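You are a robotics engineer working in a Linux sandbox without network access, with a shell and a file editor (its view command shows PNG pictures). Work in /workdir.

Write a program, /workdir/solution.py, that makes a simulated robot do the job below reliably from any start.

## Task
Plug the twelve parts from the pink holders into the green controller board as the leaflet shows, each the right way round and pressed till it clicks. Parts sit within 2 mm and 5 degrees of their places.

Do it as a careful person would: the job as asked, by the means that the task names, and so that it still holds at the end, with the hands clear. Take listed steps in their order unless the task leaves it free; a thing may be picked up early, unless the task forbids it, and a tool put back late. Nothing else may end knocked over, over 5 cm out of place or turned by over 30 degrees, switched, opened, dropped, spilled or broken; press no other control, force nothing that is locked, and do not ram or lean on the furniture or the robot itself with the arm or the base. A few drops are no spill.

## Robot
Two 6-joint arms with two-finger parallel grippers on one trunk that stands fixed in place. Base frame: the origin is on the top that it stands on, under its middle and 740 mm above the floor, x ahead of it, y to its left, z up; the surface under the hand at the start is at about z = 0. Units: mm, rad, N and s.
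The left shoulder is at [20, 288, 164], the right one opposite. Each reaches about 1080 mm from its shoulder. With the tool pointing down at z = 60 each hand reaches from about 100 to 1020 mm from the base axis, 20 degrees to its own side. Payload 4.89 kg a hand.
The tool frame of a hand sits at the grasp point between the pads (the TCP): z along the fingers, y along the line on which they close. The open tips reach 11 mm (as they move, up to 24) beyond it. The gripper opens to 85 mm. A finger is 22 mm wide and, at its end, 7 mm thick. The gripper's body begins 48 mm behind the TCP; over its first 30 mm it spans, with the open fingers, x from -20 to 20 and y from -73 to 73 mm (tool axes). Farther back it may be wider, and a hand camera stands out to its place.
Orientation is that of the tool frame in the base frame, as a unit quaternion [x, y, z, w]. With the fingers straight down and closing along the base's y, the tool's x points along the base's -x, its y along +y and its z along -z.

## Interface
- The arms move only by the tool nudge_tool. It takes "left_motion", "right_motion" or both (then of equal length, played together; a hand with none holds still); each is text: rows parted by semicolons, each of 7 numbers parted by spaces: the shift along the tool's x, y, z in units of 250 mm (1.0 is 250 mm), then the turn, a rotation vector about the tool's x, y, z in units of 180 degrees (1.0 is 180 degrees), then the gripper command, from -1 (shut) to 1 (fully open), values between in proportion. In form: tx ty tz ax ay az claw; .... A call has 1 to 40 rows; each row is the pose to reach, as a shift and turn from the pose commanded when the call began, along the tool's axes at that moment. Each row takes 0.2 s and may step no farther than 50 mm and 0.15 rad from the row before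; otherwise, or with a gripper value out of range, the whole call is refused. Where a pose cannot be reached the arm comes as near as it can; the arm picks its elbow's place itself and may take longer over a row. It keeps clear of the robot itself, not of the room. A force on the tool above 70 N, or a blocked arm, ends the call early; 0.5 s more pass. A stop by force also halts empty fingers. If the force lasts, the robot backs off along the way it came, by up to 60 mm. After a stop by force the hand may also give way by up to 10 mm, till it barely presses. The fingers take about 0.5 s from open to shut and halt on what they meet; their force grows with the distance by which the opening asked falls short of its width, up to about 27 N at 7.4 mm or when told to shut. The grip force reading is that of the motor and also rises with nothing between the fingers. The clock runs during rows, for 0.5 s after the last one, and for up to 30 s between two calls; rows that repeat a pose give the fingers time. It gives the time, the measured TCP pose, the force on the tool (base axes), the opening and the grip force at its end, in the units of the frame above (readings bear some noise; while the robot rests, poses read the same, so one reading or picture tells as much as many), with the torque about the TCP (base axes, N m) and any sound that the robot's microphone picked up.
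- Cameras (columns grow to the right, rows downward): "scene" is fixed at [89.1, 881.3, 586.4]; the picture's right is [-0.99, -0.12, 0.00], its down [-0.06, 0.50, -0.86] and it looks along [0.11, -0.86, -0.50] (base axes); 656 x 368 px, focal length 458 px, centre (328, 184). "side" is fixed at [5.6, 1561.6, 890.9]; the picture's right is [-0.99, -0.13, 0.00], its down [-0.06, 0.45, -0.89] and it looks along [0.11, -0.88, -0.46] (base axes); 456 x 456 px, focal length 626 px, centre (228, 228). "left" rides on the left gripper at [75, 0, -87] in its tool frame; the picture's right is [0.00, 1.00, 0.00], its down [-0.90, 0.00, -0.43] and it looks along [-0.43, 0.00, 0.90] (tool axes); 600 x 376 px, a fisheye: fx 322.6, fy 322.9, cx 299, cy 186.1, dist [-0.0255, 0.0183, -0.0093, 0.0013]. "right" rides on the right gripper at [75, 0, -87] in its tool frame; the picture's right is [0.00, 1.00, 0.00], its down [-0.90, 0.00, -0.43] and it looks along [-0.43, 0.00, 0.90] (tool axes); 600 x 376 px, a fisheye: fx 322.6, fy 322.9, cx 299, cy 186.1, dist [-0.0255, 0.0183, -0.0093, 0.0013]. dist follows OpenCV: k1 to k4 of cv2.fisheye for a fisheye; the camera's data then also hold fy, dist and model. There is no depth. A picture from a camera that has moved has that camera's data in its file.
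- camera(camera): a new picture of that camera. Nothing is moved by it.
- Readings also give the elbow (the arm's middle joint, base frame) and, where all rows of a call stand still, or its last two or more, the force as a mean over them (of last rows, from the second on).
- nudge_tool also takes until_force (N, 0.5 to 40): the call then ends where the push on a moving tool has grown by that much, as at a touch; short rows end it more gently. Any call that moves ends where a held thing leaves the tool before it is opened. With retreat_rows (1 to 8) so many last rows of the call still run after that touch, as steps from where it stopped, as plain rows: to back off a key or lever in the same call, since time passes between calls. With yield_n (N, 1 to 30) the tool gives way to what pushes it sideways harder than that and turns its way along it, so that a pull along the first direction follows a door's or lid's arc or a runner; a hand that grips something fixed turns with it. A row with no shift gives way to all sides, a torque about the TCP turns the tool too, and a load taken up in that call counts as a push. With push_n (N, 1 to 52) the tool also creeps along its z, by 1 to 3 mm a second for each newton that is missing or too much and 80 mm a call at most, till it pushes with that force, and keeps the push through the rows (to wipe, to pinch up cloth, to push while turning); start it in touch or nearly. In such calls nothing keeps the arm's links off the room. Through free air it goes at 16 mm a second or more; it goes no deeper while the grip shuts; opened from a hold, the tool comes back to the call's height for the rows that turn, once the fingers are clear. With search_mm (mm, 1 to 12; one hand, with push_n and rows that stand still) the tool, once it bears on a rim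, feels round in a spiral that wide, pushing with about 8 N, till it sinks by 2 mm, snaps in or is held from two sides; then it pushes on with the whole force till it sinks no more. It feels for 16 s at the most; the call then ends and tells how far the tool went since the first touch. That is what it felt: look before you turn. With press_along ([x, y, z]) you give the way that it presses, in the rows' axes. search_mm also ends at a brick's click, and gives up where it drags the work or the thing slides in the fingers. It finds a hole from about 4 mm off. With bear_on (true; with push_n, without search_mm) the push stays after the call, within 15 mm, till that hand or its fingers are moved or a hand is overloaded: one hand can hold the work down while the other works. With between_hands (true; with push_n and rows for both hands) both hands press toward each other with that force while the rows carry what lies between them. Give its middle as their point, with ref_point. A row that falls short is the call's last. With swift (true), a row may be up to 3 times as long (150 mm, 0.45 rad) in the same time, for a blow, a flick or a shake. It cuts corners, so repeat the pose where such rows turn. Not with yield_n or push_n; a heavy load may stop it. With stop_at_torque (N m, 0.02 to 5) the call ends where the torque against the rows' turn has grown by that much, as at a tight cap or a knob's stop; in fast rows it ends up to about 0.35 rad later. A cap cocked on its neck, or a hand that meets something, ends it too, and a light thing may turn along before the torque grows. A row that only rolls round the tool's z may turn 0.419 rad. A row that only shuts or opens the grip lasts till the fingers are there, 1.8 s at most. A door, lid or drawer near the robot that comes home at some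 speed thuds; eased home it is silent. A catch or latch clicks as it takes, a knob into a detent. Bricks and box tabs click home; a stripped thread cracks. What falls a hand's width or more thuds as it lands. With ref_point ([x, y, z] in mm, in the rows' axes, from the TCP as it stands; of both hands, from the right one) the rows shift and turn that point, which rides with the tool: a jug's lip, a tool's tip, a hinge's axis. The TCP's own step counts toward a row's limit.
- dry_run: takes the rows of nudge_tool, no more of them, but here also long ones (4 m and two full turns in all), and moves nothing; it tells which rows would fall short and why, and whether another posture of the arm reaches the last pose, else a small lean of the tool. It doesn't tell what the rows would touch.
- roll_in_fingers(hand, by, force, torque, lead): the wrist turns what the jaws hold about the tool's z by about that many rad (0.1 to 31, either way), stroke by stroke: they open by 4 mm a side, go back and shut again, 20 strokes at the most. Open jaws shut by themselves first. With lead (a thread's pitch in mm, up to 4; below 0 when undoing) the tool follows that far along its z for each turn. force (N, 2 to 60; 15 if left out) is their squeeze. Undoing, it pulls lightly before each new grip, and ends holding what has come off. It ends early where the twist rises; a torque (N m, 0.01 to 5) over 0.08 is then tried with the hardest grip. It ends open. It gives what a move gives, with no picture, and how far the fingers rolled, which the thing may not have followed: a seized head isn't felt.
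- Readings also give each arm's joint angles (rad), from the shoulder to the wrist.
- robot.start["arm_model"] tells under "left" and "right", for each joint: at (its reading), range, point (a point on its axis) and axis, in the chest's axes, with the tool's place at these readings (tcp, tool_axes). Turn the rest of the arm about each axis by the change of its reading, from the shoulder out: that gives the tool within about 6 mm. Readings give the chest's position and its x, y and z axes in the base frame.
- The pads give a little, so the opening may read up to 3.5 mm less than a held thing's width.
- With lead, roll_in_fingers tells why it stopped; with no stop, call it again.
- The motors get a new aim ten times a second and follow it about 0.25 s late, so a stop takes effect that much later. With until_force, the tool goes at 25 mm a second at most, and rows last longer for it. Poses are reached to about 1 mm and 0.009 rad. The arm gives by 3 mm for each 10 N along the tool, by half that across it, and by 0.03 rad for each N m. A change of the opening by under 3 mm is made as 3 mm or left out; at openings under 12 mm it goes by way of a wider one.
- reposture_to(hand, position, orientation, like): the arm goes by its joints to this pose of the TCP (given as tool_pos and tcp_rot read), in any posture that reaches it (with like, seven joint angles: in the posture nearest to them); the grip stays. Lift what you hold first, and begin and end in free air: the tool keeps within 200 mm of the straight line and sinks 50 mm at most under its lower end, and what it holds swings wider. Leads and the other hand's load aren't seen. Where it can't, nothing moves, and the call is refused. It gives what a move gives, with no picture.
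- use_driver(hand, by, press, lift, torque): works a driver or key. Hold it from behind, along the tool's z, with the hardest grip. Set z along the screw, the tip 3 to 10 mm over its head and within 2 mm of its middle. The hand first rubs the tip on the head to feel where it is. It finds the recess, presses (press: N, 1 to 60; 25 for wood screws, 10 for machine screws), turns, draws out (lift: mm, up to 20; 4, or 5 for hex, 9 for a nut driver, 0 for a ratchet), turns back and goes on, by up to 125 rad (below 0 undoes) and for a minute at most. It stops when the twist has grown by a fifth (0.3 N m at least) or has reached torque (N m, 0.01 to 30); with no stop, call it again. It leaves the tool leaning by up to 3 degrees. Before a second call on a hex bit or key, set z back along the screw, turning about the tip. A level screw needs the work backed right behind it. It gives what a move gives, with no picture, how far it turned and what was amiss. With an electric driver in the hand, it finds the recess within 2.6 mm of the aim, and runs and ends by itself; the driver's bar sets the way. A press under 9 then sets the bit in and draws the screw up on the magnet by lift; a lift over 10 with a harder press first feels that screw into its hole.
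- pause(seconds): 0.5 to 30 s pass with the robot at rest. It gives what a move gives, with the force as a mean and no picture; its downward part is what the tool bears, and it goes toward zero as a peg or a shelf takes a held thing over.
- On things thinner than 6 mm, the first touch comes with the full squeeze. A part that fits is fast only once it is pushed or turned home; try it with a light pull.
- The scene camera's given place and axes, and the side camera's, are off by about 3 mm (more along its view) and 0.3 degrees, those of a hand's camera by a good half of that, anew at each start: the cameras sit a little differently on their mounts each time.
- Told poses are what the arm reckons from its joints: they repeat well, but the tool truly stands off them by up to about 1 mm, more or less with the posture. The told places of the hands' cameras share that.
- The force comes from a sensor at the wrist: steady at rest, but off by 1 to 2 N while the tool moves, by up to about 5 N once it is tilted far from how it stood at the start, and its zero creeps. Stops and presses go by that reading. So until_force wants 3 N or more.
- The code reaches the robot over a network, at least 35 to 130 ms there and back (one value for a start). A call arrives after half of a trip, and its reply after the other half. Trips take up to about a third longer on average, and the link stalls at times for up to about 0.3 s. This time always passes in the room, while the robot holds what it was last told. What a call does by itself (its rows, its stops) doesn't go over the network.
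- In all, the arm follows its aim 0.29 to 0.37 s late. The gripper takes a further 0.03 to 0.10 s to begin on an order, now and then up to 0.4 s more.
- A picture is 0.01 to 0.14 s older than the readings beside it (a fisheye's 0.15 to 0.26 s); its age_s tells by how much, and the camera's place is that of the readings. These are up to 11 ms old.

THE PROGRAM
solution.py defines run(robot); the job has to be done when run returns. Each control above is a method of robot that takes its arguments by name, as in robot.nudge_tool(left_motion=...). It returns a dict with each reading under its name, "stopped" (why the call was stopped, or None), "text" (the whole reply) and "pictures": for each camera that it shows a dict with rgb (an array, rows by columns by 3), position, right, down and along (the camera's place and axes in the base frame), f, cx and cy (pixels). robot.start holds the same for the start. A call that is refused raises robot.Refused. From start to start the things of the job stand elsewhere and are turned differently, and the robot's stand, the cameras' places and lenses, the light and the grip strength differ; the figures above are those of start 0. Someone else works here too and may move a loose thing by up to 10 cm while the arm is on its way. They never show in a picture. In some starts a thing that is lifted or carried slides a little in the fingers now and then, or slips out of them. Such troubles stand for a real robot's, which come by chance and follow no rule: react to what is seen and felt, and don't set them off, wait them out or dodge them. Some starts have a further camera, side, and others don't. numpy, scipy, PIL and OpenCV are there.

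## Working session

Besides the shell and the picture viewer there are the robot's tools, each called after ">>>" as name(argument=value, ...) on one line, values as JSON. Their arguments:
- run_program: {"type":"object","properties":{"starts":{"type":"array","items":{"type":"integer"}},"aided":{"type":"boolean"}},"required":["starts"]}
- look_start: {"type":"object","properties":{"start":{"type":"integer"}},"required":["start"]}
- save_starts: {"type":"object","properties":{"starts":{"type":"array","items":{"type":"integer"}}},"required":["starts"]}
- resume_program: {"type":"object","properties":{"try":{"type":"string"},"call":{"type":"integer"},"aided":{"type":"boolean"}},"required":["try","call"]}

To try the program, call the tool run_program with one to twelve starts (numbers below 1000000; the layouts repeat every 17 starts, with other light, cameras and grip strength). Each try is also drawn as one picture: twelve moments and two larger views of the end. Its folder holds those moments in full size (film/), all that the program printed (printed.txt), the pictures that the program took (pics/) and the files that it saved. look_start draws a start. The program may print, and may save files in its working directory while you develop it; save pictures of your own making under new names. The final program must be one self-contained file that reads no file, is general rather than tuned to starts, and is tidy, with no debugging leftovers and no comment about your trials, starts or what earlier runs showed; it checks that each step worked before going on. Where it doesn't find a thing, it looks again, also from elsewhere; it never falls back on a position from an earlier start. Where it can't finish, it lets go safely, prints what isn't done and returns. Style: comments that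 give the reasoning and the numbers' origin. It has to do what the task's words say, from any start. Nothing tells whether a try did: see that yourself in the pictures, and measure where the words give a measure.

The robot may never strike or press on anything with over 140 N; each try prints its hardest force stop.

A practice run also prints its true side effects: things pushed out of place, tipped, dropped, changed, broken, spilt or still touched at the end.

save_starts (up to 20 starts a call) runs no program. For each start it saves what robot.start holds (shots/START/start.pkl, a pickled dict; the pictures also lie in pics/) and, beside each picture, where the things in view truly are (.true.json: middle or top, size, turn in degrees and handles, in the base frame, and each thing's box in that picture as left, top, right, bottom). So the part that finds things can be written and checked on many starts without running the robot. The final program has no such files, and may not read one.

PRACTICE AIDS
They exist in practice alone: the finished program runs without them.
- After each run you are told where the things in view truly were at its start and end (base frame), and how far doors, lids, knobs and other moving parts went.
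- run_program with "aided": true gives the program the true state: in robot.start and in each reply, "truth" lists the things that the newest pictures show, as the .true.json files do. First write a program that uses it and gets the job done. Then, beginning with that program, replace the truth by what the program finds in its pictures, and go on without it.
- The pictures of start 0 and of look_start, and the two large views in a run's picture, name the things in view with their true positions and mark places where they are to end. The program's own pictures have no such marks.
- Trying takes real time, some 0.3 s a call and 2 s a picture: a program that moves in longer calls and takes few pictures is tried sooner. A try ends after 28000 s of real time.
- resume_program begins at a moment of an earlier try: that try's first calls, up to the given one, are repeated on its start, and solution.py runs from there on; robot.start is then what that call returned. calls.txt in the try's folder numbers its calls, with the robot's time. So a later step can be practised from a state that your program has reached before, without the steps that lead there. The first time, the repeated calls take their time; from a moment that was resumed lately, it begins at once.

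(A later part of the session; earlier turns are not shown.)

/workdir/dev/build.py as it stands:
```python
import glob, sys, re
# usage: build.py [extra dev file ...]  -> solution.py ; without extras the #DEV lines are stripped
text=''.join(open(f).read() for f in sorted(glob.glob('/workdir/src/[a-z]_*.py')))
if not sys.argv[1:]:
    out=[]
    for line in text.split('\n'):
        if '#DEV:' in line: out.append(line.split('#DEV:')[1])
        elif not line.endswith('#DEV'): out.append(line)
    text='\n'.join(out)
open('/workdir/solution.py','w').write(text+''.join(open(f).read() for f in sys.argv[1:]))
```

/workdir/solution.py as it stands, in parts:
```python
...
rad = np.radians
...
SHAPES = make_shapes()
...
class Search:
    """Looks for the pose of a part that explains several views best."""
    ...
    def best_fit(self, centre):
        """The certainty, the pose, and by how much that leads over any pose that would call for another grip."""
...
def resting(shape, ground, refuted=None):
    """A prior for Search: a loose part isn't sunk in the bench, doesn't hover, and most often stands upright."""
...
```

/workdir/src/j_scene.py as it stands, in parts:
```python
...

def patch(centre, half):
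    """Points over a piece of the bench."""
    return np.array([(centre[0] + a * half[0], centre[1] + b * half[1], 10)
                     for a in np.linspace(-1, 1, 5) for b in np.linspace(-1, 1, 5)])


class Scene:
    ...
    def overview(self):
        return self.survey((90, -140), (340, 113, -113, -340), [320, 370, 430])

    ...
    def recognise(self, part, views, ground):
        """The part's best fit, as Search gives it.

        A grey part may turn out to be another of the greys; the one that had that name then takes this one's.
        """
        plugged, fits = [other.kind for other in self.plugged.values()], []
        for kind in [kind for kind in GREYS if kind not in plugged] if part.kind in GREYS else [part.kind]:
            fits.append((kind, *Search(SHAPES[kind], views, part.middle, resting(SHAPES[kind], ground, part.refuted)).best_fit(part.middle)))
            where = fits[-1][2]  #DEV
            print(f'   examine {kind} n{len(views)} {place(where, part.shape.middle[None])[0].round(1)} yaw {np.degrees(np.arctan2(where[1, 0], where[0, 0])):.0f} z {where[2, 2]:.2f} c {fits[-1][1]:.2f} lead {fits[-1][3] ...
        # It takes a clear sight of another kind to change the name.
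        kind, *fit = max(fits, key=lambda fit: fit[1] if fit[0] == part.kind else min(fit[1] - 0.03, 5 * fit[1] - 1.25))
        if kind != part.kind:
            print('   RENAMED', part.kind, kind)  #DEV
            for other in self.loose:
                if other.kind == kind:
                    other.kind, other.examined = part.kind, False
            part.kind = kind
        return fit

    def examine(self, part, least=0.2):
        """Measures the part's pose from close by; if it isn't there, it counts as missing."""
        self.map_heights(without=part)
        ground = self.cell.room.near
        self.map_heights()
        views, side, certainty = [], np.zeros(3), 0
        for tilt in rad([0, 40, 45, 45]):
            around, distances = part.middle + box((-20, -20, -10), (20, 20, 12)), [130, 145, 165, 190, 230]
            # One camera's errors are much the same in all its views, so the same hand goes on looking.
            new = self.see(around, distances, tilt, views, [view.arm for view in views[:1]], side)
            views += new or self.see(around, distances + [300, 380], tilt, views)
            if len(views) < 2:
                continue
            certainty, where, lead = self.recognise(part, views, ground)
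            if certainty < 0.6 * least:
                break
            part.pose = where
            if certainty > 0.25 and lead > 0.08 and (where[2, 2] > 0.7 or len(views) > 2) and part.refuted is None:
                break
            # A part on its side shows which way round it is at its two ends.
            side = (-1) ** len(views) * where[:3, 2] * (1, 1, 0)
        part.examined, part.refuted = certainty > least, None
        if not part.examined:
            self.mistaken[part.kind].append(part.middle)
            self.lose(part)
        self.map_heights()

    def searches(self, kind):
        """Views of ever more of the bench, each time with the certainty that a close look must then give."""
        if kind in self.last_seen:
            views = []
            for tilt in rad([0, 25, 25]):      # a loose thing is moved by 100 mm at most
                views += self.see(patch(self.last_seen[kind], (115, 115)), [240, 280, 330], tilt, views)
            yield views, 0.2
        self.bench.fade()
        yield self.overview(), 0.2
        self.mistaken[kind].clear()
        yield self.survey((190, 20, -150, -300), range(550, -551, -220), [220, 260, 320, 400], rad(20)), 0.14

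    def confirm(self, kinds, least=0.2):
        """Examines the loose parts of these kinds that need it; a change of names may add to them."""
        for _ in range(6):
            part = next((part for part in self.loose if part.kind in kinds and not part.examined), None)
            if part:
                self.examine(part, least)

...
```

```bash
cd /workdir; cat src/k_handling.py src/z_run.py; cat dev/r_wrap.py dev/r_drop.py dev/brief.sh
```

```text
# ---------------------------------------------------------------- handling the parts

PUSH = 30.0      # N; the stiffest plugs take 24


def in_tool_axes(tool, sizes):
    """The freedom, for Search.improve, of shifts and turns of these sizes along the tool's axes."""
    return np.kron(np.eye(2), tool[:3, :3]) * sizes


def come_over(arm, tool, hover):
    arm.cell.make_way(arm, joints_for(arm.side, np.array([tool, hover])))
    arm.go(hover)


def push_down(arm, tools, force, **options):
    arm.play(tools, push_n=force, press_along=list(-arm.tool[2, :3]), **options)


class Hand:
    """One arm's work on one part, from the pick to letting go."""

    def __init__(self, scene, part, index, move):
        self.scene, self.cell, self.part, self.index = scene, scene.cell, part, index
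        self.move, self.arm = move, move.arm
        self.source = part.pose
        self.held = None      # the part's pose in the tool frame
        self.low = False      # whether the fingers are down among the things
        self.misfit = False
        print(f'   move {move.arm.name} cost {move.cost:.1f} plugs {move.plugs} width {move.width} play {move.play} lean %.0f tilt %.0f goal tilt %.0f' % tuple(np.degrees(np.arccos(-T[2, 2].clip(-1, 1))) for T in (move.grip, part.pose @ move.grip, move.goal @ move.grip)), move.goal[:3, 3].round())  #DEV

    def work(self):
        """Makes the move; True if the part has clicked home. Whatever happens, the hand ends empty and clear."""
        try:
            self.pick()
            if self.move.plugs:
                return self.plug()
            self.set_down(self.move.goal)
            return False
        except Trouble as trouble:  #DEV:        except Trouble:
            print('   recover from:', trouble)  #DEV
            self.recover()
            raise

    def last_look(self):
        """The part may have been moved meanwhile, and from here the arm's own errors are those of the grip."""
        part = self.part
        search = Search(part.shape, [self.arm.look()], part.middle)
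        where = search.improve(search.improve(part.pose[None], search.CLOSE, 1, LEVEL * 0.7), search.FINE, 1, LEVEL)[0]
        miss = offset(part.pose, where)
        print(f'   hover {search.sharpness(where):.2f} {miss * (1, 1, 1, 57, 57, 57)}')  #DEV
        if search.sharpness(where) > 0.2 and length(miss[:3]) < 6 and length(miss[3:]) < 0.2:
            # One view tells a round part's spin less well than the views before did.
            part.pose = nudged(part.pose, miss * (1, 1, 1, 1, 1, 0.4 if part.shape.is_round else 1))
        elif len(part.failed) < 3:      # after that, close looks have confirmed it often enough
            raise Trouble(f'the {part.kind} has moved')

    def pick(self):
        arm, part, move = self.arm, self.part, self.move
        tool = part.pose @ move.grip
        part.failed.append(tool)
        self.scene.map_heights()
        arm.set_opening(max(move.width + 2 * move.play, 45))      # wide enough to see between the fingers
        come_over(arm, tool, hover_over(tool))
        part.examined = False
        self.last_look()
        self.source, tool = part.pose, part.pose @ move.grip
        arm.opening, self.low = move.width + 2 * move.play, True
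        arm.reach(hover_over(tool, 30))
        arm.slide(tool, until_force=7)
        print('   down', offset(tool, arm.tool).round(2), self.cell.readings['stopped'])  #DEV
        if length(offset(tool, arm.tool)[:3]) > 2:
            raise Trouble(f'the fingers met something beside the {part.kind}')
        arm.set_opening(0)
        print(f'   gap {arm.gap:.1f} of {move.width} force', arm.reading('force'), arm.reading('grasp_force'))  #DEV
        self.check_grip()
        # The pads have centred and squared it.
        self.held = inverse(arm.tool) @ part.pose
        self.held[1, 3], self.held[:3, :3] = inverse(move.grip)[1, 3], move.grip[:3, :3].T
        arm.load = place(self.held, part.shape.hull)
        self.scene.map_heights(without=part)
        self.lift()
        self.check_grip()
        part.failed.clear()

    def check_grip(self):
        # The pads give, so the opening may read up to 3.5 mm less than the width.
        if not -3.5 < self.arm.gap - self.move.width < 2:
            raise Trouble(f'the fingers stand {self.arm.gap:.0f} mm apart, which is not the {self.part.kind}')

    def lift(self):
        self.arm.reach(shifted(self.arm.tool, HOVER * UP), 10)
        self.low = False

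    def measure_hold(self, view):
        """Finds how the part sits in the fingers: it may have slid along the pads or turned between them."""
        shape, tool = self.part.shape, self.arm.tool
        expected = tool @ self.held
        middle = place(expected, shape.middle[None])[0]

        def prior(poses):
            miss = offset(expected, poses)
            return -0.025 * np.log1p(np.c_[length(miss[:, :3]) / 2, length(miss[:, 3:]) / 0.08] ** 2).sum(1)

        # One view doesn't tell distance, so the depth in the fingers is left as it was gripped.
        search, freedom = Search(shape, [view], middle, prior), in_tool_axes(tool, (1, 0.6, 0, 0, 1, 0))
        steps = [(x, 0, 0, 0, angle, 0) for x in range(-6, 9) for angle in rad(range(-24, 25, 6))]
        poses = stepped(expected, shape.middle, steps @ in_tool_axes(tool, 1).T)
        poses = search.improve(np.r_[expected[None], search.distinct(poses, search.CLOSE, 6)], search.CLOSE, 3, freedom)
        where = search.improve(poses, search.FINE, 1, freedom)[0]
        # A part that has slid down looks as if it were off to one side; what exceeds the grip's 1 mm is taken as such.
        shift, sight = place(where, shape.middle[None])[0] - middle, unit(middle - view.eye)
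        falling = sight * sight[2] - UP
        slid = max(shift @ unit(falling) - 1, 0) / max(length(falling), 0.3)
        if slid > 0.5:
            where = search.improve(shifted(where, sight * slid / max(-sight[2], 0.5))[None], search.FINE, 1, freedom)[0]
        print(f'   held {search.sharpness(where):.2f} slid {slid:.1f}', (place(where, shape.middle[None])[0] - middle) @ tool[:3, :3], np.degrees(Rotation.from_matrix(where[:3, :3] @ expected[:3, :3].T).as_rotvec() @ tool[:3, :3]).round(1))  #DEV
        if search.sharpness(where) > 0.15:
            self.held = inverse(tool) @ where
            self.arm.load = place(self.held, shape.hull)

    def carry(self, goal):
        """Brings the part to 20 mm over the goal, and returns a view from there."""
        arm, tool = self.arm, goal @ inverse(self.held)
        come_over(arm, tool, shifted(tool, HOVER * UP))
        self.low = True
        arm.slide(shifted(tool, 20 * UP), until_force=7)
        if arm.gap < self.move.width - 3.5:
            self.check_grip()
        if arm.tool[2, 3] > tool[2, 3] + 23:
            self.scene.busy.append(goal[:3, 3])
            raise Trouble(f'something is in the way of the {self.part.kind}')
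        view = arm.look()
        self.measure_hold(view)
        view.cover(place(arm.tool @ self.held, self.part.shape.hull), 3)
        return view

    def let_go(self, play):
        arm = self.arm
        if self.held is not None:
            self.part.pose = arm.tool @ self.held
            self.part.refuted = self.part.pose if self.misfit else None
        self.held, arm.load = None, np.zeros((0, 3))
        arm.set_opening(min(max(arm.gap, self.move.width) + 2 * play, 85))
        if self.low:
            arm.reach(hover_over(arm.tool), 10)
            self.low = False

    def set_down(self, goal, wherever=False):
        self.carry(goal)
        arm, tool = self.arm, goal @ inverse(self.held)
        if not arm.slide(shifted(tool, 5 * UP), until_force=5)['stopped']:
            arm.slide(shifted(tool, -8 * UP), 1.5, until_force=4)
        print('   set down', (arm.tool[:3, 3] - tool[:3, 3]).round(1), arm.reading('force'))  #DEV
        if arm.gap < self.move.width - 3.5:
            self.check_grip()
        if arm.tool[2, 3] > tool[2, 3] + 8 and not wherever:      # the thinnest part is 9 mm thick
            self.scene.busy.append(goal[:3, 3])
            raise Trouble(f'something lies where the {self.part.kind} was to go')
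        self.let_go(5)

    def plug(self):
        arm, scene, part = self.arm, self.scene, self.part
        board = scene.board_as_seen(self.carry(self.move.goal), self.index)
        seat = board @ inverse(scene.board) @ self.move.goal
        tool = seat @ inverse(self.held)
        entry = SHAFT_TOP - RIM_TOP if part.kind == 'knob' else part.shape.bottom
        arm.reach(shifted(tool, (entry + 2.5) * UP))
        self.check_grip()
        print('   aim', (arm.tool[:3, 3] - tool[:3, 3]).round(2))  #DEV
        clicks = self.cell.clicks

        def stands_proud():      # a plug that doesn't fit stops 5 mm short or more
            print('   push', (arm.tool[:3, 3] - tool[:3, 3]).round(2), arm.reading('force'), self.cell.readings.get('heard'), [v for k, v in self.cell.readings.items() if 'first touch' in k], (self.cell.readings['stopped'] or '')[30:90])  #DEV
            return self.cell.clicks == clicks and arm.tool[2, 3] > tool[2, 3] + 2.5

        push_down(arm, [arm.tool] * 5, PUSH, search_mm=3)
        if part.shape.is_round and stands_proud():
            # The pads don't square a round part, so its key may be a few degrees off: it is twisted to and fro.
            angles = rad([0, 4, -4, 8, -8, 12, -12])
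            for start, end in zip(angles, angles[1:]):
                twists = np.outer(np.r_[np.linspace(0, end - start, 8), [end - start] * 3], (0, 0, 0, 0, 0, 1))
                push_down(arm, stepped(arm.tool, place(self.held, part.shape.middle[None])[0], twists), PUSH / 2)
                if not stands_proud():
                    break
            if self.cell.clicks == clicks:
                push_down(arm, [arm.tool] * 8, PUSH)
        if stands_proud():
            self.misfit = True
            raise Trouble(f"the {part.kind} doesn't go in")
        self.let_go(3.5)
        if self.cell.clicks > clicks:
            part.pose = self.move.goal
        return self.cell.clicks > clicks

    def recover(self):
        """Puts down what is still held, at last where it came from, and clears the fingers."""
        arm, part = self.arm, self.part
        for tries_left in range(4, -1, -1):
            if self.held is None or arm.gap < 1.5:
                break
            try:
                if self.low:
                    self.lift()
                if tries_left > 1:
                    self.set_down(self.scene.planner(part, self.index).put_away(self.move).goal)
                else:
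                    self.set_down(self.source, wherever=True)
            except Trouble as trouble:  #DEV:            except Trouble:
                print('   recover again:', trouble)  #DEV
                continue
        slipped = self.held is not None
        if slipped and arm.gap > 1.5:      # it can't be taken anywhere, so it goes straight down till it rests
            arm.slide(shifted(arm.tool, -UP * arm.tool[2, 3]), until_force=5)
            self.low = True
        try:
            self.let_go(self.move.play)
        finally:
            if slipped:
                self.scene.lose(part)


def press_home(scene, part, seat):
    """Presses with shut fingers on a part that stands in its socket; True if it is then home."""
    cell = scene.cell
    part.pose, part.pressed, part.examined = seat, True, False
    scene.map_heights(without=part)
    arm, tool = plan_press(cell, part)
    scene.map_heights()
    arm.set_opening(0)
    come_over(arm, tool, shifted(tool, HOVER * UP))
    clicks = cell.clicks
    try:
        arm.reach(shifted(tool, 12 * UP))
        push_down(arm, [arm.tool] * 14, PUSH + 5)
        print('   press', (arm.tool[:3, 3] - tool[:3, 3]).round(2), arm.reading('force'), cell.readings.get('heard'))  #DEV
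        # One that doesn't click now has clicked before, if it is as low as its seat.
        return cell.clicks > clicks or arm.tool[2, 3] < tool[2, 3] + 1.5
    finally:
        arm.reach(shifted(tool, HOVER * UP))


def shove(scene, part):
    """Gives a part that no grip gets at a gentle push, so that it comes to lie otherwise."""
    scene.map_heights()
    part.examined = False
    arm, tool, end = plan_shove(scene.cell, part, (scene.free_spots(part.middle) + [scene.board[:3, 3]])[0])
    print('   shove', arm.name, tool[:3, 3].round(), end[:3, 3].round())  #DEV
    arm.set_opening(0)
    come_over(arm, tool, shifted(tool, HOVER * UP))
    try:
        if not arm.slide(tool, until_force=5)['stopped']:
            arm.slide(end, until_force=7)
            way = (arm.tool - tool)[:3, 3] * (1, 1, 0)
            part.pose = shifted(part.pose, 0.85 * way)      # the fingers start a few mm short of it
            arm.slide(shifted(arm.tool, -3 * unit(way)))
    finally:
        arm.reach(shifted(arm.tool, HOVER * UP))


# ---------------------------------------------------------------- the job

def work_on(scene, index):
    """One pick, press or shove towards filling the socket."""
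    part, home = scene.part_for(index), False
    misses = offset(scene.seats(index), part.pose)
    standing_in = (length(misses[:, :2]) < 2.5) & (misses[:, 2] < 7) & (length(misses[:, 3:]) < rad(7))
    if standing_in.any() and not part.pressed:
        home = press_home(scene, part, scene.seats(index)[standing_in.argmax()])
    elif len(part.failed) > 5:      # what looks like the part but can't be gripped may be something else
        scene.mistaken[part.kind].append(part.middle)
        scene.lose(part)
    else:
        part.pressed = False
        move = scene.planner(part, index).next_move()
        if move:
            home = Hand(scene, part, index, move).work()
        else:
            shove(scene, part)
    if home:
        scene.loose.remove(part)
        scene.plugged[index], part.examined = part, True


def fill_socket(scene, index, reasons):
    print(SOCKETS[index], scene.cell.readings['time_s'])  #DEV
    effort = 0
    for arm in scene.cell.arms:
        arm.blocked.clear()
    # Turning a part over takes up to four picks; the rest is for slips and misses.
    while index not in scene.plugged and effort < 16 and not scene.cell.is_late:
        effort += 1
        try:
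            work_on(scene, index)
        except Trouble as trouble:
            print('TROUBLE', trouble)  #DEV
            reasons[index] = trouble
            effort += 6 * isinstance(trouble, Stuck)
        scene.map_heights()


def run(robot):
    scene, reasons = Scene(Cell(robot)), {}
    try:
        scene.first_look()
        views = scene.overview()
        views += scene.measure_board(views)
    except Trouble as trouble:
        print(f'Nothing is plugged in: {trouble}.')
        return
    scene.find(views, list(SHAPES), False)
    views.clear()
    for _ in range(3):
        for index in range(len(SOCKETS)):
            if index not in scene.plugged:
                fill_socket(scene, index, reasons)
        scene.inspect()
        if len(scene.plugged) == len(SOCKETS):
            break
    for arm in sorted(scene.cell.arms, key=lambda arm: arm.tool[2, 3]):
        try:
            arm.go_joints(PARKS[0])
        except Trouble:
            continue      # it stays where it last looked from, which is clear of the board too
    for index, (kind, _, _) in enumerate(SOCKETS):
        if index not in scene.plugged:
            print(f"Not done: part {index + 1} of 12, the {kind} ({reasons.get(index, 'it is not seen in its seat')}).")


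import pickle, time, resource, builtins, sys, traceback
np.set_printoptions(precision=2, suppress=True, linewidth=200)
_T0=time.time()
_out=open('out.txt','w')
def print(*a): 
    builtins.print(f'[{len(Logged.log)-1}]',*a,file=_out,flush=True)
_NAMES={'radio card':'radio','processor module':'cpu','display module':'display','buzzer':'buzzer','motor driver':'motor','tilt sensor':'tilt','speed knob':'knob','terminal block':'terminal','fuse':'fuse','relay':'relay'}
class Logged:
    """dev: records every call"""
    log=[]; truth=[]
    def __init__(s, robot):
        s.r=robot; s.start=robot.start; s.Refused=robot.Refused; s.f=open('log.pkl','wb'); s.add('start',{},robot.start)
    def add(s,name,k,r):
        s.log.append(0); r=dict(r)
        if name not in('start','camera'): r.pop('pictures',None)
        else: Logged.truth=r.get('truth') or []
        if r.get('heard') and 'snap' not in str(r['heard']): print('   HEARD',r['heard'])
        if r.get('stopped') and not any(w in r['stopped'] for w in('it sank','as much as was asked')): print('   STOPPED',r['stopped'][:200])
        pickle.dump((name+':'+'/'.join(f.name for f in traceback.extract_stack()[-8:-2] if f.name not in('act','play','run','_run','<module>','_examine')),k,r),s.f); s.f.flush()
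    def __getattr__(s, name):
        f=getattr(s.r,name)
        def call(**k):
            if time.time()-_T0>2700: raise SystemExit('watchdog')
            r=f(**k); s.add(name,k,r); return r
        return call
_old_examine=Scene.examine
def _examine(self,part,*a):
    _old_examine(self,part,*a)
    near=[t for t in Logged.truth if t['name'] in _NAMES and (length(t['centre'][:2]-part.middle[:2])<20 or not part.examined and _NAMES[t['name']]==part.kind)]
    if Logged.truth: print('      truth',[(_NAMES[t['name']],t['centre'],t['yaw'],t['tilt']) for t in near])
Scene.examine=_examine
_run=run
def run(robot):
    t0=time.time()
    try: _run(Logged(robot))
    except BaseException: print(traceback.format_exc()); raise
    finally: print('real',round(time.time()-t0),'cpu',round(time.process_time()),'MB',resource.getrusage(0).ru_maxrss//1024)


# dev only: lets go of the load on the way now and then, to practise the recovery
_rng=None; _drops=0
_old_carry=Hand.carry
def _carry(self,goal):
    global _rng,_drops
    if _rng is None: _rng=np.random.default_rng(int(self.cell.robot.start['pictures']['scene']['rgb'].sum()))
    if _drops<6 and _rng.random()<0.4:
        _drops+=1
        arm,tool=self.arm,goal@inverse(self.held)
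        f=_rng.choice([_rng.uniform(.1,.9),_rng.uniform(.6,.95),1.0])
        hover=shifted(tool,HOVER*UP)
        self.cell.make_way(arm,joints_for(arm.side,np.array([tool,hover])))
        way=[arm.joints]+arm.route(joints_for(arm.side,hover))
        q=np.concatenate([np.linspace(a,b,50) for a,b in zip(way,way[1:])])
        arm.go_joints(q[int(f*(len(q)-1))])
        print('   DROP',self.part.kind,arm.tool[:3,3].round(),f'{f:.2f}')
        arm.set_opening(self.move.width+14); arm.set_opening(0)
        raise Trouble('dropped for practice')
    return _old_carry(self,goal)
Hand.carry=_carry
#!/bin/bash
# the unusual lines of runs
for r in "$@"; do echo "=== $r"; grep -E "TROUBLE|recover|HEARD|STOPPED|see:|press |found|slid [2-9]|plugs False|Not done|Nothing|real |Error|push.*\] None|^\[[0-9]+\] board" $r/out.txt | cut -c1-${W:-210}; done
```

```bash
cd /workdir; cat dev/t_route.py | head -40; (time python dev/t_route.py 019_start16 020_start33) 2>&1 | tail -12; ls runs | tail -30
```

```text
from lib import *
# replans every logged go_joints from its start to its end, and reports the worst clearances on the way
for run in sys.argv[1:]:
    S=Session(run); b=Bench()
    for i in [i for i in S.calls('map_bench/see/look') if i<42]: b.add(S.view(i))
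    b.board=S.board; b.update(); sc=Scene(S.cell); sc.bench=b; sc.board=S.board; S.cell.room=b.room(); sc.map_heights()
    calls=S.calls('go_joints'); worst=[]; fails=0; t0=time.time(); vias=[]
    for i in calls:
        if i<42 or (i-1 in calls and S.log[i-1][1].keys()==S.log[i][1].keys()): continue
        j=i
        while j+1 in calls and S.log[j+1][1].keys()==S.log[i][1].keys(): j+=1
        arm=next(a for a in S.cell.arms if a.name+'_motion' in S.log[i][1]); S.at(j); goal=arm.joints; S.at(i-1)
        try: way=[arm.joints]+arm.route(goal)
        except Trouble: print(i,'no route',arm.air_clearances(np.array([arm.joints,goal])).round()); continue
        q=np.concatenate([np.linspace(a,c,60) for a,c in zip(way,way[1:])]); c=arm.air_clearances(q); worst.append(c.min(0)); vias.append(len(way)-2)
        if 'carry' in S.log[i][0]:
            z=tool_at(arm.side,q)[:,:3,3]; print('   carry',i,'vias',len(way)-2,'max z',z[:,2].max().round(),'min x',z[:,0].min().round(),'len',length(np.diff(z,axis=0)).sum().round(),length(z[0]-z[-1]).round())
    print(run,len(worst),np.min(worst,0),np.bincount(vias),time.time()-t0)
   carry 243 vias 2 max z 123.0 min x 314.0 len 416.0 346.0
   carry 265 vias 0 max z 95.0 min x 171.0 len 303.0 296.0
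   carry 285 vias 0 max z 96.0 min x 281.0 len 231.0 227.0
   carry 306 vias 0 max z 112.0 min x 265.0 len 372.0 357.0
   carry 331 vias 0 max z 96.0 min x 168.0 len 114.0 114.0
   carry 353 vias 0 max z 93.0 min x 250.0 len 87.0 86.0
   carry 374 vias 0 max z 90.0 min x 140.0 len 140.0 139.0
020_start33 92 [-10.45   9.91   6.43   3.95  40.08   2.78] [57  0 35] 1.2382452487945557

real	0m6.890s
user	0m7.892s
sys	0m0.400s
015_start18
015_start19
015_start24
015_start26
015_start31
015_start33
016_start19
016_start2
016_start36
017_start0
017_start1
017_start16
017_start9
018_start9
019_start1
019_start14
019_start16
019_start2
020_start3
020_start33
020_start4
020_start5
020_start6
020_start7
021_start10
021_start11
021_start12
021_start4
021_start8
021_start9
```

```bash
cd /workdir; python - <<'E'
import re
p='src/j_scene.py'; s=open(p).read()
s=s.replace("def examine(self, part, least=0.2):","def examine(self, part, least=SURE):")
s=s.replace("def confirm(self, kinds, least=0.2):","def confirm(self, kinds, least=SURE):")
s=s.replace("yield views, 0.2\n","yield views, SURE\n").replace("yield self.overview(), 0.2\n","yield self.overview(), SURE\n")
s=s.replace("rad(20)), 0.14","rad(20)), 0.7 * SURE")
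s=s.replace("""def patch(centre, half):""","""SURE = 0.225      # from close by a part's certainty is 0.25 or more, and that of anything else 0.2 or less


def patch(centre, half):""")
s=s.replace("""            fits.append((kind, *Search(SHAPES[kind], views, part.middle, resting(SHAPES[kind], ground, part.refuted)).best_fit(part.middle)))
""","""            search = Search(SHAPES[kind], views, part.middle, resting(SHAPES[kind], ground, part.refuted))
            fits.append((kind, *search.best_fit(part.middle)))
""")
open(p,'w').write(s)
E
python dev/build.py && python dev/lint.py; python dev/build.py dev/r_wrap.py; tail -3 solution.py | cut -c1-80
```

```text
    try: _run(Logged(robot))
    except BaseException: print(traceback.format_exc()); raise
    finally: print('real',round(time.time()-t0),'cpu',round(time.process_time())
```

>>> run_program(starts=[9,33,0,13,15,16], aided=true)

```text
start 9: the program ran to its end; ended at 1228 s after 533 calls; force stops 0; side effects: none; picture: runs/022_start9/film.png
truly, at the start (base frame, mm): radio card middle [301.0, 103.0, 13.0], turned -161.0 degrees; processor module middle [463.0, 267.0, 8.0], turned -107.0 degrees; display module middle [266.0, -457.0, 10.0], turned 79.0 degrees; buzzer middle [143.0, -130.0, 10.0], turned -96.0 degrees; motor driver middle [131.0, 18.0, 12.0], turned -107.0 degrees; tilt sensor middle [210.0, 102.0, 8.0], turned 91.0 degrees; speed knob middle [330.0, -187.0, 9.0], turned -170.0 degrees; motor driver middle [358.0, -251.0, 12.0], turned -36.0 degrees; terminal block middle [355.0, 129.0, 11.0], turned 87.0 degrees; fuse middle [63.0, 195.0, 13.0], turned 64.0 degrees; relay middle [71.0, -302.0, 14.0], turned 138.0 degrees; terminal block middle [115.0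, -71.0, 11.0], turned 79.0 degrees; controller leaflet middle [523.0, -6.0, 133.0], turned -100.0 degrees; module holder middle [245.0, -290.0, 8.0], turned -90.0 degrees
truly, at the end (base frame, mm): radio card middle [313.0, 47.0, 23.0], turned -90.0 degrees; processor module middle [313.0, -11.0, 22.0], turned -89.0 degrees; display module middle [313.0, -69.0, 24.0], turned -90.0 degrees; buzzer middle [313.0, -127.0, 24.0], turned -90.0 degrees; motor driver middle [263.0, 47.0, 26.0], turned -90.0 degrees; tilt sensor middle [263.0, -11.0, 22.0], turned -90.0 degrees; speed knob middle [263.0, -69.0, 29.0], turned -91.0 degrees; motor driver middle [263.0, -127.0, 26.0], turned -90.0 degrees; terminal block middle [213.0, -127.0, 24.0], turned -90.0 degrees; fuse middle [213.0, -11.0, 27.0], turned -90.0 degrees; relay middle [213.0, -69.0, 28.0], turned -90.0 degrees; terminal block middle [213.0, 47.0, 24.0], turned -90.0 degrees

start 33: the program ran to its end; ended at 1079 s after 490 calls; force stops 0; side effects: none; picture: runs/022_start33/film.png
truly, at the start (base frame, mm): radio card middle [413.0, -63.0, 10.0], turned 69.0 degrees; processor module middle [319.0, 106.0, 12.0], turned 178.0 degrees; display module middle [180.0, -3.0, 10.0], turned -12.0 degrees; buzzer middle [439.0, -277.0, 12.0], turned 109.0 degrees; motor driver middle [169.0, 307.0, 12.0], turned -92.0 degrees; tilt sensor middle [413.0, 220.0, 8.0], turned 23.0 degrees; speed knob middle [427.0, -121.0, 11.0], turned -93.0 degrees; motor driver middle [279.0, -352.0, 22.0], turned -91.0 degrees; terminal block middle [250.0, 131.0, 21.0], turned 32.0 degrees; fuse middle [265.0, 345.0, 13.0], turned 147.0 degrees; relay middle [167.0, -129.0, 14.0],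 turned 40.0 degrees; terminal block middle [140.0, -190.0, 11.0], turned 94.0 degrees; controller leaflet middle [563.0, -5.0, 133.0], turned -94.0 degrees; module holder middle [285.0, -331.0, 8.0], turned -86.0 degrees; module holder middle [302.0, 205.0, 8.0], turned -94.0 degrees
truly, at the end (base frame, mm): radio card middle [363.0, 47.0, 23.0], turned -90.0 degrees; processor module middle [363.0, -11.0, 22.0], turned -89.0 degrees; display module middle [363.0, -69.0, 24.0], turned -90.0 degrees; buzzer middle [363.0, -127.0, 24.0], turned -91.0 degrees; motor driver middle [313.0, 47.0, 26.0], turned -90.0 degrees; tilt sensor middle [313.0, -11.0, 22.0], turned -90.0 degrees; speed knob middle [313.0, -69.0, 29.0], turned -91.0 degrees; motor driver middle [313.0, -127.0, 26.0], turned -90.0 degrees; terminal block middle [263.0, 47.0, 24.0], turned -90.0 degrees; fuse middle [263.0, -11.0, 27.0], turned 90.0 degrees; relay middle [263.0, -69.0, 28.0], turned -90.0 degrees; terminal block middle [263.0, -127.0, 24.0], turned -90.0 degrees

start 0: the program ran to its end; ended at 821 s after 357 calls; force stops 0; side effects: none; picture: runs/022_start0/film.png
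truly, at the start (base frame, mm): processor module middle [334.0, 376.0, 8.0], turned -174.0 degrees; display module middle [209.0, -319.0, 20.0], turned 59.0 degrees; buzzer middle [215.0, -405.0, 10.0], turned -5.0 degrees; motor driver middle [269.0, 373.0, 11.0], turned -63.0 degrees; speed knob middle [375.0, -39.0, 9.0], turned 118.0 degrees; motor driver middle [195.0, -134.0, 12.0], turned 77.0 degrees; terminal block middle [145.0, 23.0, 11.0], turned 123.0 degrees; fuse middle [369.0, 156.0, 13.0], turned -177.0 degrees; relay middle [130.0, -201.0, 24.0], turned -113.0 degrees; terminal block middle [368.0, 48.0, 11.0], turned 24.0 degrees; controller leaflet middle [525.0, 47.0, 133.0], turned -96.0 degrees; module holder middle [245.0, 260.0, 8.0], turned -90.0 degrees
truly, at the end (base frame, mm): radio card middle [313.0, 97.0, 23.0], turned -90.0 degrees; processor module middle [313.0, 39.0, 22.0], turned -89.0 degrees; display module middle [313.0, -19.0, 24.0], turned -90.0 degrees; buzzer middle [313.0, -77.0, 24.0], turned -92.0 degrees; motor driver middle [263.0, -77.0, 26.0], turned -89.0 degrees; tilt sensor middle [263.0, 39.0, 22.0], turned -89.0 degrees; speed knob middle [263.0, -19.0, 29.0], turned -90.0 degrees; motor driver middle [263.0, 97.0, 26.0], turned -90.0 degrees; terminal block middle [213.0, 97.0, 24.0], turned -90.0 degrees; fuse middle [213.0, 39.0, 27.0], turned 91.0 degrees; relay middle [213.0, -19.0, 28.0], turned -89.0 degrees; terminal block middle [213.0, -77.0, 24.0], turned -90.0 degrees

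start 13: the program ran to its end; ended at 2147 s after 930 calls; force stops 1, the hardest at 70 N; side effects: none; picture: runs/022_start13/film.png
truly, at the start (base frame, mm): radio card middle [375.0, 289.0, 10.0], turned -86.0 degrees; processor module middle [304.0, 339.0, 8.0], turned 172.0 degrees; display module middle [247.0, -351.0, 20.0], turned 77.0 degrees; buzzer middle [264.0, -437.0, 10.0], turned 19.0 degrees; motor driver middle [248.0, 352.0, 12.0], turned -40.0 degrees; tilt sensor middle [130.0, 104.0, 8.0], turned 49.0 degrees; speed knob middle [90.0, -229.0, 9.0], turned 33.0 degrees; motor driver middle [364.0, -241.0, 12.0], turned -178.0 degrees; terminal block middle [71.0, 129.0, 11.0], turned -117.0 degrees; fuse middle [377.0, 143.0, 13.0], turned -119.0 degrees; relay middle [151.0, -174.0, 14.0], turned 61.0 degrees; terminal block middle [379.0, -317.0, 11.0], turned 27.0 degrees; controller leaflet middle [538.0, 31.0, 133.0], turned -100.0 degrees
truly, at the end (base frame, mm): radio card middle [313.0, 47.0, 23.0], turned -90.0 degrees; processor module middle [313.0, -11.0, 22.0], turned -89.0 degrees; display module middle [313.0, -69.0, 24.0], turned -89.0 degrees; buzzer middle [313.0, -127.0, 24.0], turned -90.0 degrees; motor driver middle [263.0, 47.0, 26.0], turned -90.0 degrees; tilt sensor middle [263.0, -11.0, 22.0], turned -90.0 degrees; speed knob middle [263.0, -69.0, 29.0], turned -90.0 degrees; motor driver middle [626.0, -206.0, 12.0], turned -149.0 degrees; terminal block middle [213.0, 47.0, 24.0], turned -90.0 degrees; fuse middle [213.0, -11.0, 27.0], turned -90.0 degrees; relay middle [213.0, -69.0, 28.0], turned -90.0 degrees; terminal block middle [213.0, -127.0, 24.0], turned -90.0 degrees

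start 15: the program ran to its end; ended at 801 s after 355 calls; force stops 0; side effects: none; picture: runs/022_start15/film.png
truly, at the start (base frame, mm): radio card middle [255.0, 390.0, 10.0], turned -129.0 degrees; processor module middle [118.0, 67.0, 8.0], turned -33.0 degrees; display module middle [75.0, -135.0, 10.0], turned -25.0 degrees; buzzer middle [349.0, -270.0, 20.0], turned 179.0 degrees; motor driver middle [420.0, 25.0, 12.0], turned 28.0 degrees; tilt sensor middle [387.0, 221.0, 8.0], turned 82.0 degrees; speed knob middle [164.0, -109.0, 9.0], turned 142.0 degrees; motor driver middle [424.0, -23.0, 12.0], turned -57.0 degrees; terminal block middle [439.0, 181.0, 11.0], turned 8.0 degrees; fuse middle [150.0, 4.0, 13.0], turned -148.0 degrees; relay middle [445.0, -243.0, 9.0], turned -74.0 degrees; terminal block middle [173.0, -245.0, 11.0], turned 111.0 degrees; controller leaflet middle [588.0, 87.0, 133.0], turned -86.0 degrees; module holder middle [295.0, 260.0, 8.0], turned -90.0 degrees; roller middle [378.0, 480.0, 22.0], turned 0.0 degrees; module holder middle [343.0, -230.0, 8.0], turned -96.0 degrees
truly, at the end (base frame, mm): radio card middle [363.0, 97.0, 23.0], turned -90.0 degrees; processor module middle [363.0, 39.0, 22.0], turned -89.0 degrees; display module middle [363.0, -19.0, 24.0], turned -91.0 degrees; buzzer middle [363.0, -77.0, 24.0], turned -89.0 degrees; motor driver middle [313.0, 97.0, 26.0], turned -90.0 degrees; tilt sensor middle [313.0, 39.0, 22.0], turned -90.0 degrees; speed knob middle [313.0, -19.0, 29.0], turned -90.0 degrees; motor driver middle [313.0, -77.0, 26.0], turned -90.0 degrees; terminal block middle [263.0, 97.0, 24.0], turned -90.0 degrees; fuse middle [263.0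, 39.0, 27.0], turned 90.0 degrees; relay middle [263.0, -19.0, 28.0], turned -90.0 degrees; terminal block middle [263.0, -77.0, 24.0], turned -90.0 degrees

start 16: the program ran to its end; ended at 993 s after 417 calls; force stops 0; side effects: none; picture: runs/022_start16/film.png
truly, at the start (base frame, mm): radio card middle [413.0, -63.0, 10.0], turned 69.0 degrees; processor module middle [319.0, 106.0, 12.0], turned 178.0 degrees; display module middle [180.0, -3.0, 10.0], turned -12.0 degrees; buzzer middle [439.0, -277.0, 12.0], turned 109.0 degrees; motor driver middle [169.0, 307.0, 12.0], turned -92.0 degrees; tilt sensor middle [413.0, 220.0, 8.0], turned 23.0 degrees; speed knob middle [427.0, -121.0, 11.0], turned -93.0 degrees; motor driver middle [279.0, -352.0, 22.0], turned -91.0 degrees; terminal block middle [250.0, 131.0, 21.0], turned 32.0 degrees; fuse middle [265.0, 345.0, 13.0], turned 147.0 degrees; relay middle [167.0, -129.0, 14.0], turned 40.0 degrees; terminal block middle [140.0, -190.0, 11.0], turned 94.0 degrees; controller leaflet middle [563.0, -5.0, 133.0], turned -94.0 degrees; module holder middle [285.0, -331.0, 8.0], turned -86.0 degrees; roller middle [378.0, 430.0, 22.0], turned 0.0 degrees; roller middle [332.0, 430.0, 22.0], turned 0.0 degrees
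truly, at the end (base frame, mm): radio card middle [363.0, 47.0, 23.0], turned -89.0 degrees; processor module middle [363.0, -11.0, 22.0], turned -90.0 degrees; display module middle [363.0, -69.0, 24.0], turned -90.0 degrees; buzzer middle [363.0, -127.0, 24.0], turned -91.0 degrees; motor driver middle [313.0, 47.0, 26.0], turned -90.0 degrees; tilt sensor middle [313.0, -11.0, 22.0], turned -90.0 degrees; speed knob middle [313.0, -69.0, 29.0], turned -91.0 degrees; motor driver middle [313.0, -127.0, 26.0], turned -90.0 degrees; terminal block middle [263.0, 47.0, 24.0], turned -90.0 degrees; fuse middle [263.0, -11.0, 27.0], turned 91.0 degrees; relay middle [263.0, -69.0, 28.0], turned -90.0 degrees; terminal block middle [263.0, -127.0, 24.0], turned -89.0 degrees
```

```bash
cd /workdir; W=230 dev/brief.sh runs/022_start13 | head -90; for s in 9 33 0 15 16; do echo == $s; grep -E "TROUBLE|shove|RENAMED|see:|real " runs/022_start$s/out.txt | cut -c1-160; done
```

```text
=== runs/022_start13
[36] board 0.50 [260.82 -41.03   0.17] 6 [-0.76  0.51  2.27 -0.   -0.    0.  ] [ 0.26  0.3   2.1  -0.    0.    0.  ]
[36]    found tilt [130. 103.   9.] 0.52 radio [375. 289.  10.] 0.51 motor [248. 352.  11.] 0.49 relay [ 151. -175.   14.] 0.44 terminal [ 379. -318.    9.] 0.43 terminal [ 69. 129.  10.] 0.41 cpu [304. 338.   9.] 0.40 buzzer [ 26
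[94]    STOPPED stopped in row 5 (left hand): the held thing left the tool; the commanded pose is now the measured one
[94]    recover from: the left hand has lost its load
[95] TROUBLE the left hand has lost its load
[103]    found display [ 136. -238.   11.] 0.39 in 3
[111]    move right cost 20.7 plugs False width 26.0 play 5.0 lean 135 tilt 45 goal tilt 45 [ 495. -317.   19.]
[135]    move right cost 9.1 plugs False width 26.0 play 5.0 lean 45 tilt 45 goal tilt 45 [ 490. -308.    0.]
[185]    STOPPED stopped in row 16 (right hand): the held thing left the tool; the commanded pose is now the measured one
[185]    recover from: the right hand has lost its load
[186] TROUBLE the right hand has lost its load
[194]    found buzzer [ 324. -466.   10.] 0.44 in 3
[201]    move right cost 20.7 plugs False width 24.0 play 5.0 lean 120 tilt 60 goal tilt 30 [ 499. -313.   12.]
[224]    move right cost 8.3 plugs False width 24.0 play 5.0 lean 60 tilt 32 goal tilt 60 [ 490. -308.    0.]
[273]    STOPPED stopped in row 16 (left hand): the held thing left the tool; the commanded pose is now the measured one
[273]    recover from: the left hand has lost its load
[274] TROUBLE the left hand has lost its load
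[282]    found tilt [138.  88.   7.] 0.47 in 3
[323]    push [-2.7   1.57 -4.47] [ 0.9 -0.1  1.9] None [[-2.7, 1.6, -10.2]] it sank and bears again, or is held from two sides; the comm
[323]    push [-2.7   1.57 -4.47] [ 0.9 -0.1  1.9] None [[-2.7, 1.6, -10.2]] it sank and bears again, or is held from two sides; the comm
[364]    STOPPED stopped in row 18 (left hand): the held thing left the tool; the commanded pose is now the measured one
[364]    recover from: the left hand has lost its load
[365] TROUBLE the left hand has lost its load
[373]    found motor [ 341. -195.   11.] 0.41 in 3
[379]    move right cost 19.9 plugs False width 28.0 play 5.0 lean 120 tilt 60 goal tilt 30 [ 500. -314.   11.]
[402]    move right cost 8.6 plugs False width 28.0 play 5.0 lean 45 tilt 45 goal tilt 45 [ 490. -308.    0.]
[411]    STOPPED stopped in row 4 (right hand): the held thing left the tool; the commanded pose is now the measured one
[411]    recover from: the right hand has lost its load
[412] TROUBLE the right hand has lost its load
[419]    found motor [ 593. -217.   11.] 0.30 in 3
[556]    STOPPED stopped in row 12 (right hand): the force on the tool passed its limit at 70 N (the readings are from after the stop); the commanded pose is now the measured one
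[556]    see: the right hand stopped 48 mm short (stopped in row 12 (right hand): the force on the tool passed its limit at 70 N (the readings are from after the stop); the commanded pose is now the measured one)
[688]    STOPPED stopped in row 5 (left hand): the held thing left the tool; the commanded pose is now the measured one
[688]    recover from: the left hand has lost its load
[689] TROUBLE the left hand has lost its load
[703]    found terminal [118.  93.  11.] 0.38 in 3
[793] TROUBLE the right hand stopped 4 mm short (None)
[864] TROUBLE no way to get at the motor
[871] TROUBLE no way to get at the motor
[889] TROUBLE no way to get at the motor
[911] TROUBLE no way to get at the motor
[918] TROUBLE no way to get at the motor
[930] Not done: part 8 of 12, the motor (no way to get at the motor).
[930] real 2359 cpu 226 MB 437
== 9
[126]    see: the right hand stopped 152 mm short (None)
[141]    see: no free way for the left arm
[394] TROUBLE the left hand stopped 7 mm short (None)
[397] TROUBLE the left hand stopped 2 mm short (None)
[533] real 1427 cpu 150 MB 629
== 33
[273] TROUBLE the left hand stopped 388 mm short (None)
[276] TROUBLE the left hand stopped 388 mm short (None)
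[279] TROUBLE the left hand stopped 388 mm short (None)
[282] TROUBLE the left hand stopped 212 mm short (None)
[285] TROUBLE the left hand stopped 386 mm short (None)
[288] TROUBLE the left hand stopped 215 mm short (None)
[490] real 1285 cpu 96 MB 566
== 0
[357] real 995 cpu 66 MB 424
== 15
[355] real 950 cpu 68 MB 449
== 16
[88] TROUBLE the cpu doesn't go in
[417] real 1180 cpu 85 MB 444
```

View /workdir/runs/022_start13/film.png

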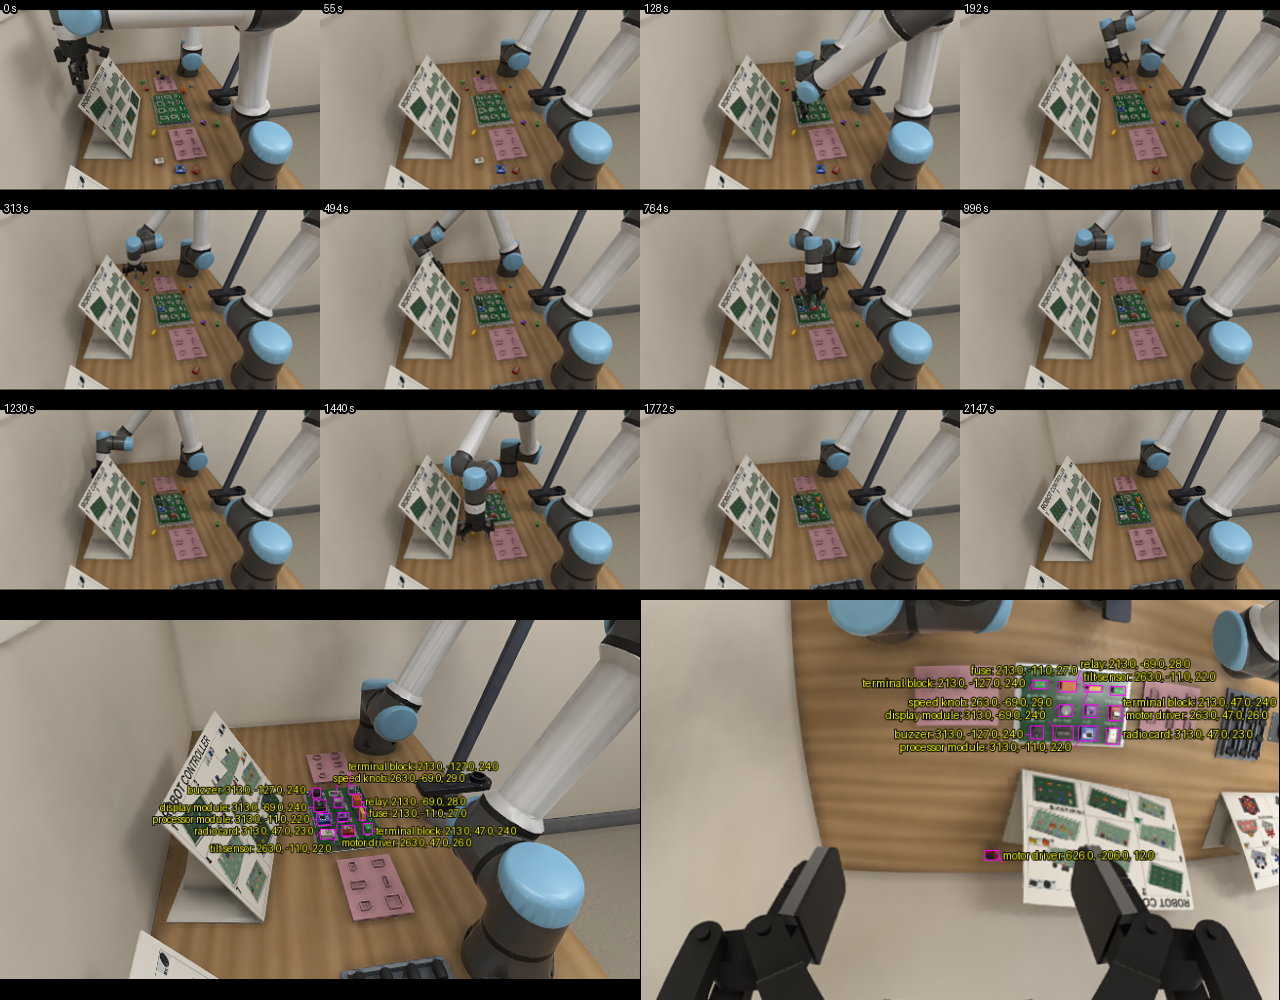

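```bash
cd /workdir; awk -F'[][]' '$2>=355 && $2<=600' runs/022_start13/out.txt | cut -c1-190
```

```text
[358]    hover 0.57 [-0.36 -0.7  -0.    0.    0.   -1.04]
[360]    down [ 0.08 -0.23  0.07  0.   -0.   -0.  ] None
[361]    gap 22.0 of 22.0 force [0.7 0.5 0.9] 31.8
[364]    STOPPED stopped in row 18 (left hand): the held thing left the tool; the commanded pose is now the measured one
[364]    recover from: the left hand has lost its load
[365] TROUBLE the left hand has lost its load
[373]    found motor [ 341. -195.   11.] 0.41 in 3
[377]    examine motor n2 [ 340.9 -195.4   12. ] yaw 143 z -1.00 c 0.43 lead 0.19
[379]    examine motor n3 [ 340.9 -195.6   12. ] yaw 143 z -1.00 c 0.45 lead 0.23
[379]       truth [('motor', [341.0, -194.0, 12.0], 143.0, 180)]
[379]    move right cost 19.9 plugs False width 28.0 play 5.0 lean 120 tilt 60 goal tilt 30 [ 500. -314.   11.]
[382]    hover 0.51 [-0.24 -0.11  0.    0.    0.    0.22]
[384]    down [ 0.66 -0.14  0.4  -0.   -0.    0.  ] None
[385]    gap 28.0 of 28.0 force [ 0.2  0.9 -0.1] 31.4
[391]    held 0.26 slid 0.7 [0.94 1.1  1.1 ] [-0.   0.7 -0. ]
[393]    set down [ 0.8 -0.   0.3] [0.5 1.  0.1]
[400]    examine motor n2 [ 491.3 -307.8   11. ] yaw -165 z 0.00 c 0.39 lead 0.29
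[402]    examine motor n3 [ 491.4 -307.9   11. ] yaw -157 z 0.00 c 0.46 lead 0.34
[402]       truth [('motor', [491.0, -307.0, 11.0], 142.0, 90)]
[402]    move right cost 8.6 plugs False width 28.0 play 5.0 lean 45 tilt 45 goal tilt 45 [ 490. -308.    0.]
[405]    hover 0.65 [ 0.    0.93 -1.07  0.91 -0.   -0.  ]
[407]    down [-0.39 -0.37 -0.05 -0.   -0.01 -0.  ] None
[408]    gap 28.0 of 28.0 force [ 1.3 -3.4  0.4] 31.9
[411]    STOPPED stopped in row 4 (right hand): the held thing left the tool; the commanded pose is now the measured one
[411]    recover from: the right hand has lost its load
[412] TROUBLE the right hand has lost its load
[419]    found motor [ 593. -217.   11.] 0.30 in 3
[426]    examine motor n2 [ 592.1 -216.5   11.4] yaw -145 z -0.77 c 0.39 lead 0.32
[428]    examine motor n3 [ 592.  -216.5   11.4] yaw -145 z -0.76 c 0.23 lead 0.19
[431]    examine motor n4 [ 592.  -216.6   11.3] yaw -145 z -0.77 c 0.30 lead 0.22
[431]       truth [('motor', [591.0, -216.0, 12.0], -145.0, 141)]
[431]    shove right [ 563. -229.   42.] [ 596. -229.   42.]
[445]    examine motor n2 [ 604.  -216.1   13. ] yaw -147 z -0.77 c 0.32 lead 0.26
[447]    examine motor n3 [ 604.  -215.9   12.7] yaw -147 z -0.77 c 0.34 lead 0.27
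[447]       truth [('motor', [604.0, -215.0, 12.0], -147.0, 141)]
[447]    shove right [ 576. -228.   44.] [ 609. -228.   44.]
[460]    examine motor n2 [ 623.6 -212.5   11.5] yaw -147 z -0.76 c 0.37 lead 0.27
[462]    examine motor n3 [ 623.7 -212.3   11.4] yaw -148 z -0.77 c 0.39 lead 0.29
[462]       truth [('motor', [623.0, -212.0, 12.0], -148.0, 141)]
[462]    shove right [ 603. -248.   43.] [ 620. -219.   43.]
[477]    examine motor n2 [ 623.1 -213.1   12.9] yaw -149 z -0.76 c 0.35 lead 0.26
[479]    examine motor n3 [ 623.4 -213.    12.7] yaw -148 z -0.77 c 0.34 lead 0.26
[479]       truth [('motor', [623.0, -212.0, 12.0], -149.0, 141)]
[479]    shove right [ 603. -249.   44.] [ 619. -220.   44.]
[495]    examine motor n2 [ 623.2 -211.8   11.8] yaw -149 z -0.76 c 0.36 lead 0.24
[497]    examine motor n3 [ 623.3 -211.7   12. ] yaw -149 z -0.76 c 0.36 lead 0.24
[497]       truth [('motor', [623.0, -211.0, 12.0], -149.0, 141)]
[497]    shove right [ 603. -247.   43.] [ 619. -219.   43.]
[513]    examine motor n2 [ 623.3 -212.3   12.6] yaw -150 z -0.76 c 0.35 lead 0.25
[515]    examine motor n3 [ 623.3 -212.4   12.5] yaw -150 z -0.76 c 0.34 lead 0.25
[515]       truth [('motor', [623.0, -211.0, 12.0], -150.0, 141)]
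[515]    shove right [ 603. -248.   43.] [ 619. -220.   43.]
[529]    examine motor n2 [ 623.6 -211.8   12.7] yaw -149 z -0.76 c 0.31 lead 0.25
[531]    examine motor n3 [ 623.6 -211.8   12.7] yaw -150 z -0.77 c 0.34 lead 0.27
[531]       truth [('motor', [623.0, -211.0, 12.0], -150.0, 141)]
[531]    shove right [ 603. -248.   44.] [ 619. -219.   44.]
[543]    examine motor n2 [ 623.3 -211.7   12.3] yaw -151 z -0.76 c 0.35 lead 0.26
[545]    examine motor n3 [ 623.4 -211.6   12.4] yaw -150 z -0.77 c 0.35 lead 0.28
[545]       truth [('motor', [623.0, -210.0, 12.0], -151.0, 141)]
[545]    shove right [ 603. -248.   44.] [ 619. -219.   44.]
[556]    STOPPED stopped in row 12 (right hand): the force on the tool passed its limit at 70 N (the readings are from after the stop); the commanded pose is now the measured one
[556]    see: the right hand stopped 48 mm short (stopped in row 12 (right hand): the force on the tool passed its limit at 70 N (the readings are from after the stop); the commanded pose is
[558]    examine motor n2 [ 624.1 -211.4   12.7] yaw -148 z -0.76 c 0.30 lead 0.23
[560]    examine motor n3 [ 624.  -211.3   12.8] yaw -148 z -0.77 c 0.33 lead 0.28
[560]       truth [('motor', [624.0, -210.0, 12.0], -149.0, 141)]
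[560]    shove right [ 603. -247.   44.] [ 620. -218.   44.]
[573]    examine motor n2 [ 624.4 -210.6   12.3] yaw -149 z -0.76 c 0.32 lead 0.23
[575]    examine motor n3 [ 624.4 -210.6   12.5] yaw -149 z -0.77 c 0.35 lead 0.24
[575]       truth [('motor', [624.0, -209.0, 12.0], -149.0, 141)]
[575]    shove right [ 604. -246.   44.] [ 620. -218.   44.]
[588]    examine motor n2 [ 624.7 -210.3   12.2] yaw -149 z -0.76 c 0.34 lead 0.27
[590]    examine motor n3 [ 624.6 -210.3   12.2] yaw -149 z -0.77 c 0.36 lead 0.26
[590]       truth [('motor', [624.0, -209.0, 12.0], -149.0, 141)]
[590]    shove right [ 604. -246.   43.] [ 620. -217.   43.]
```

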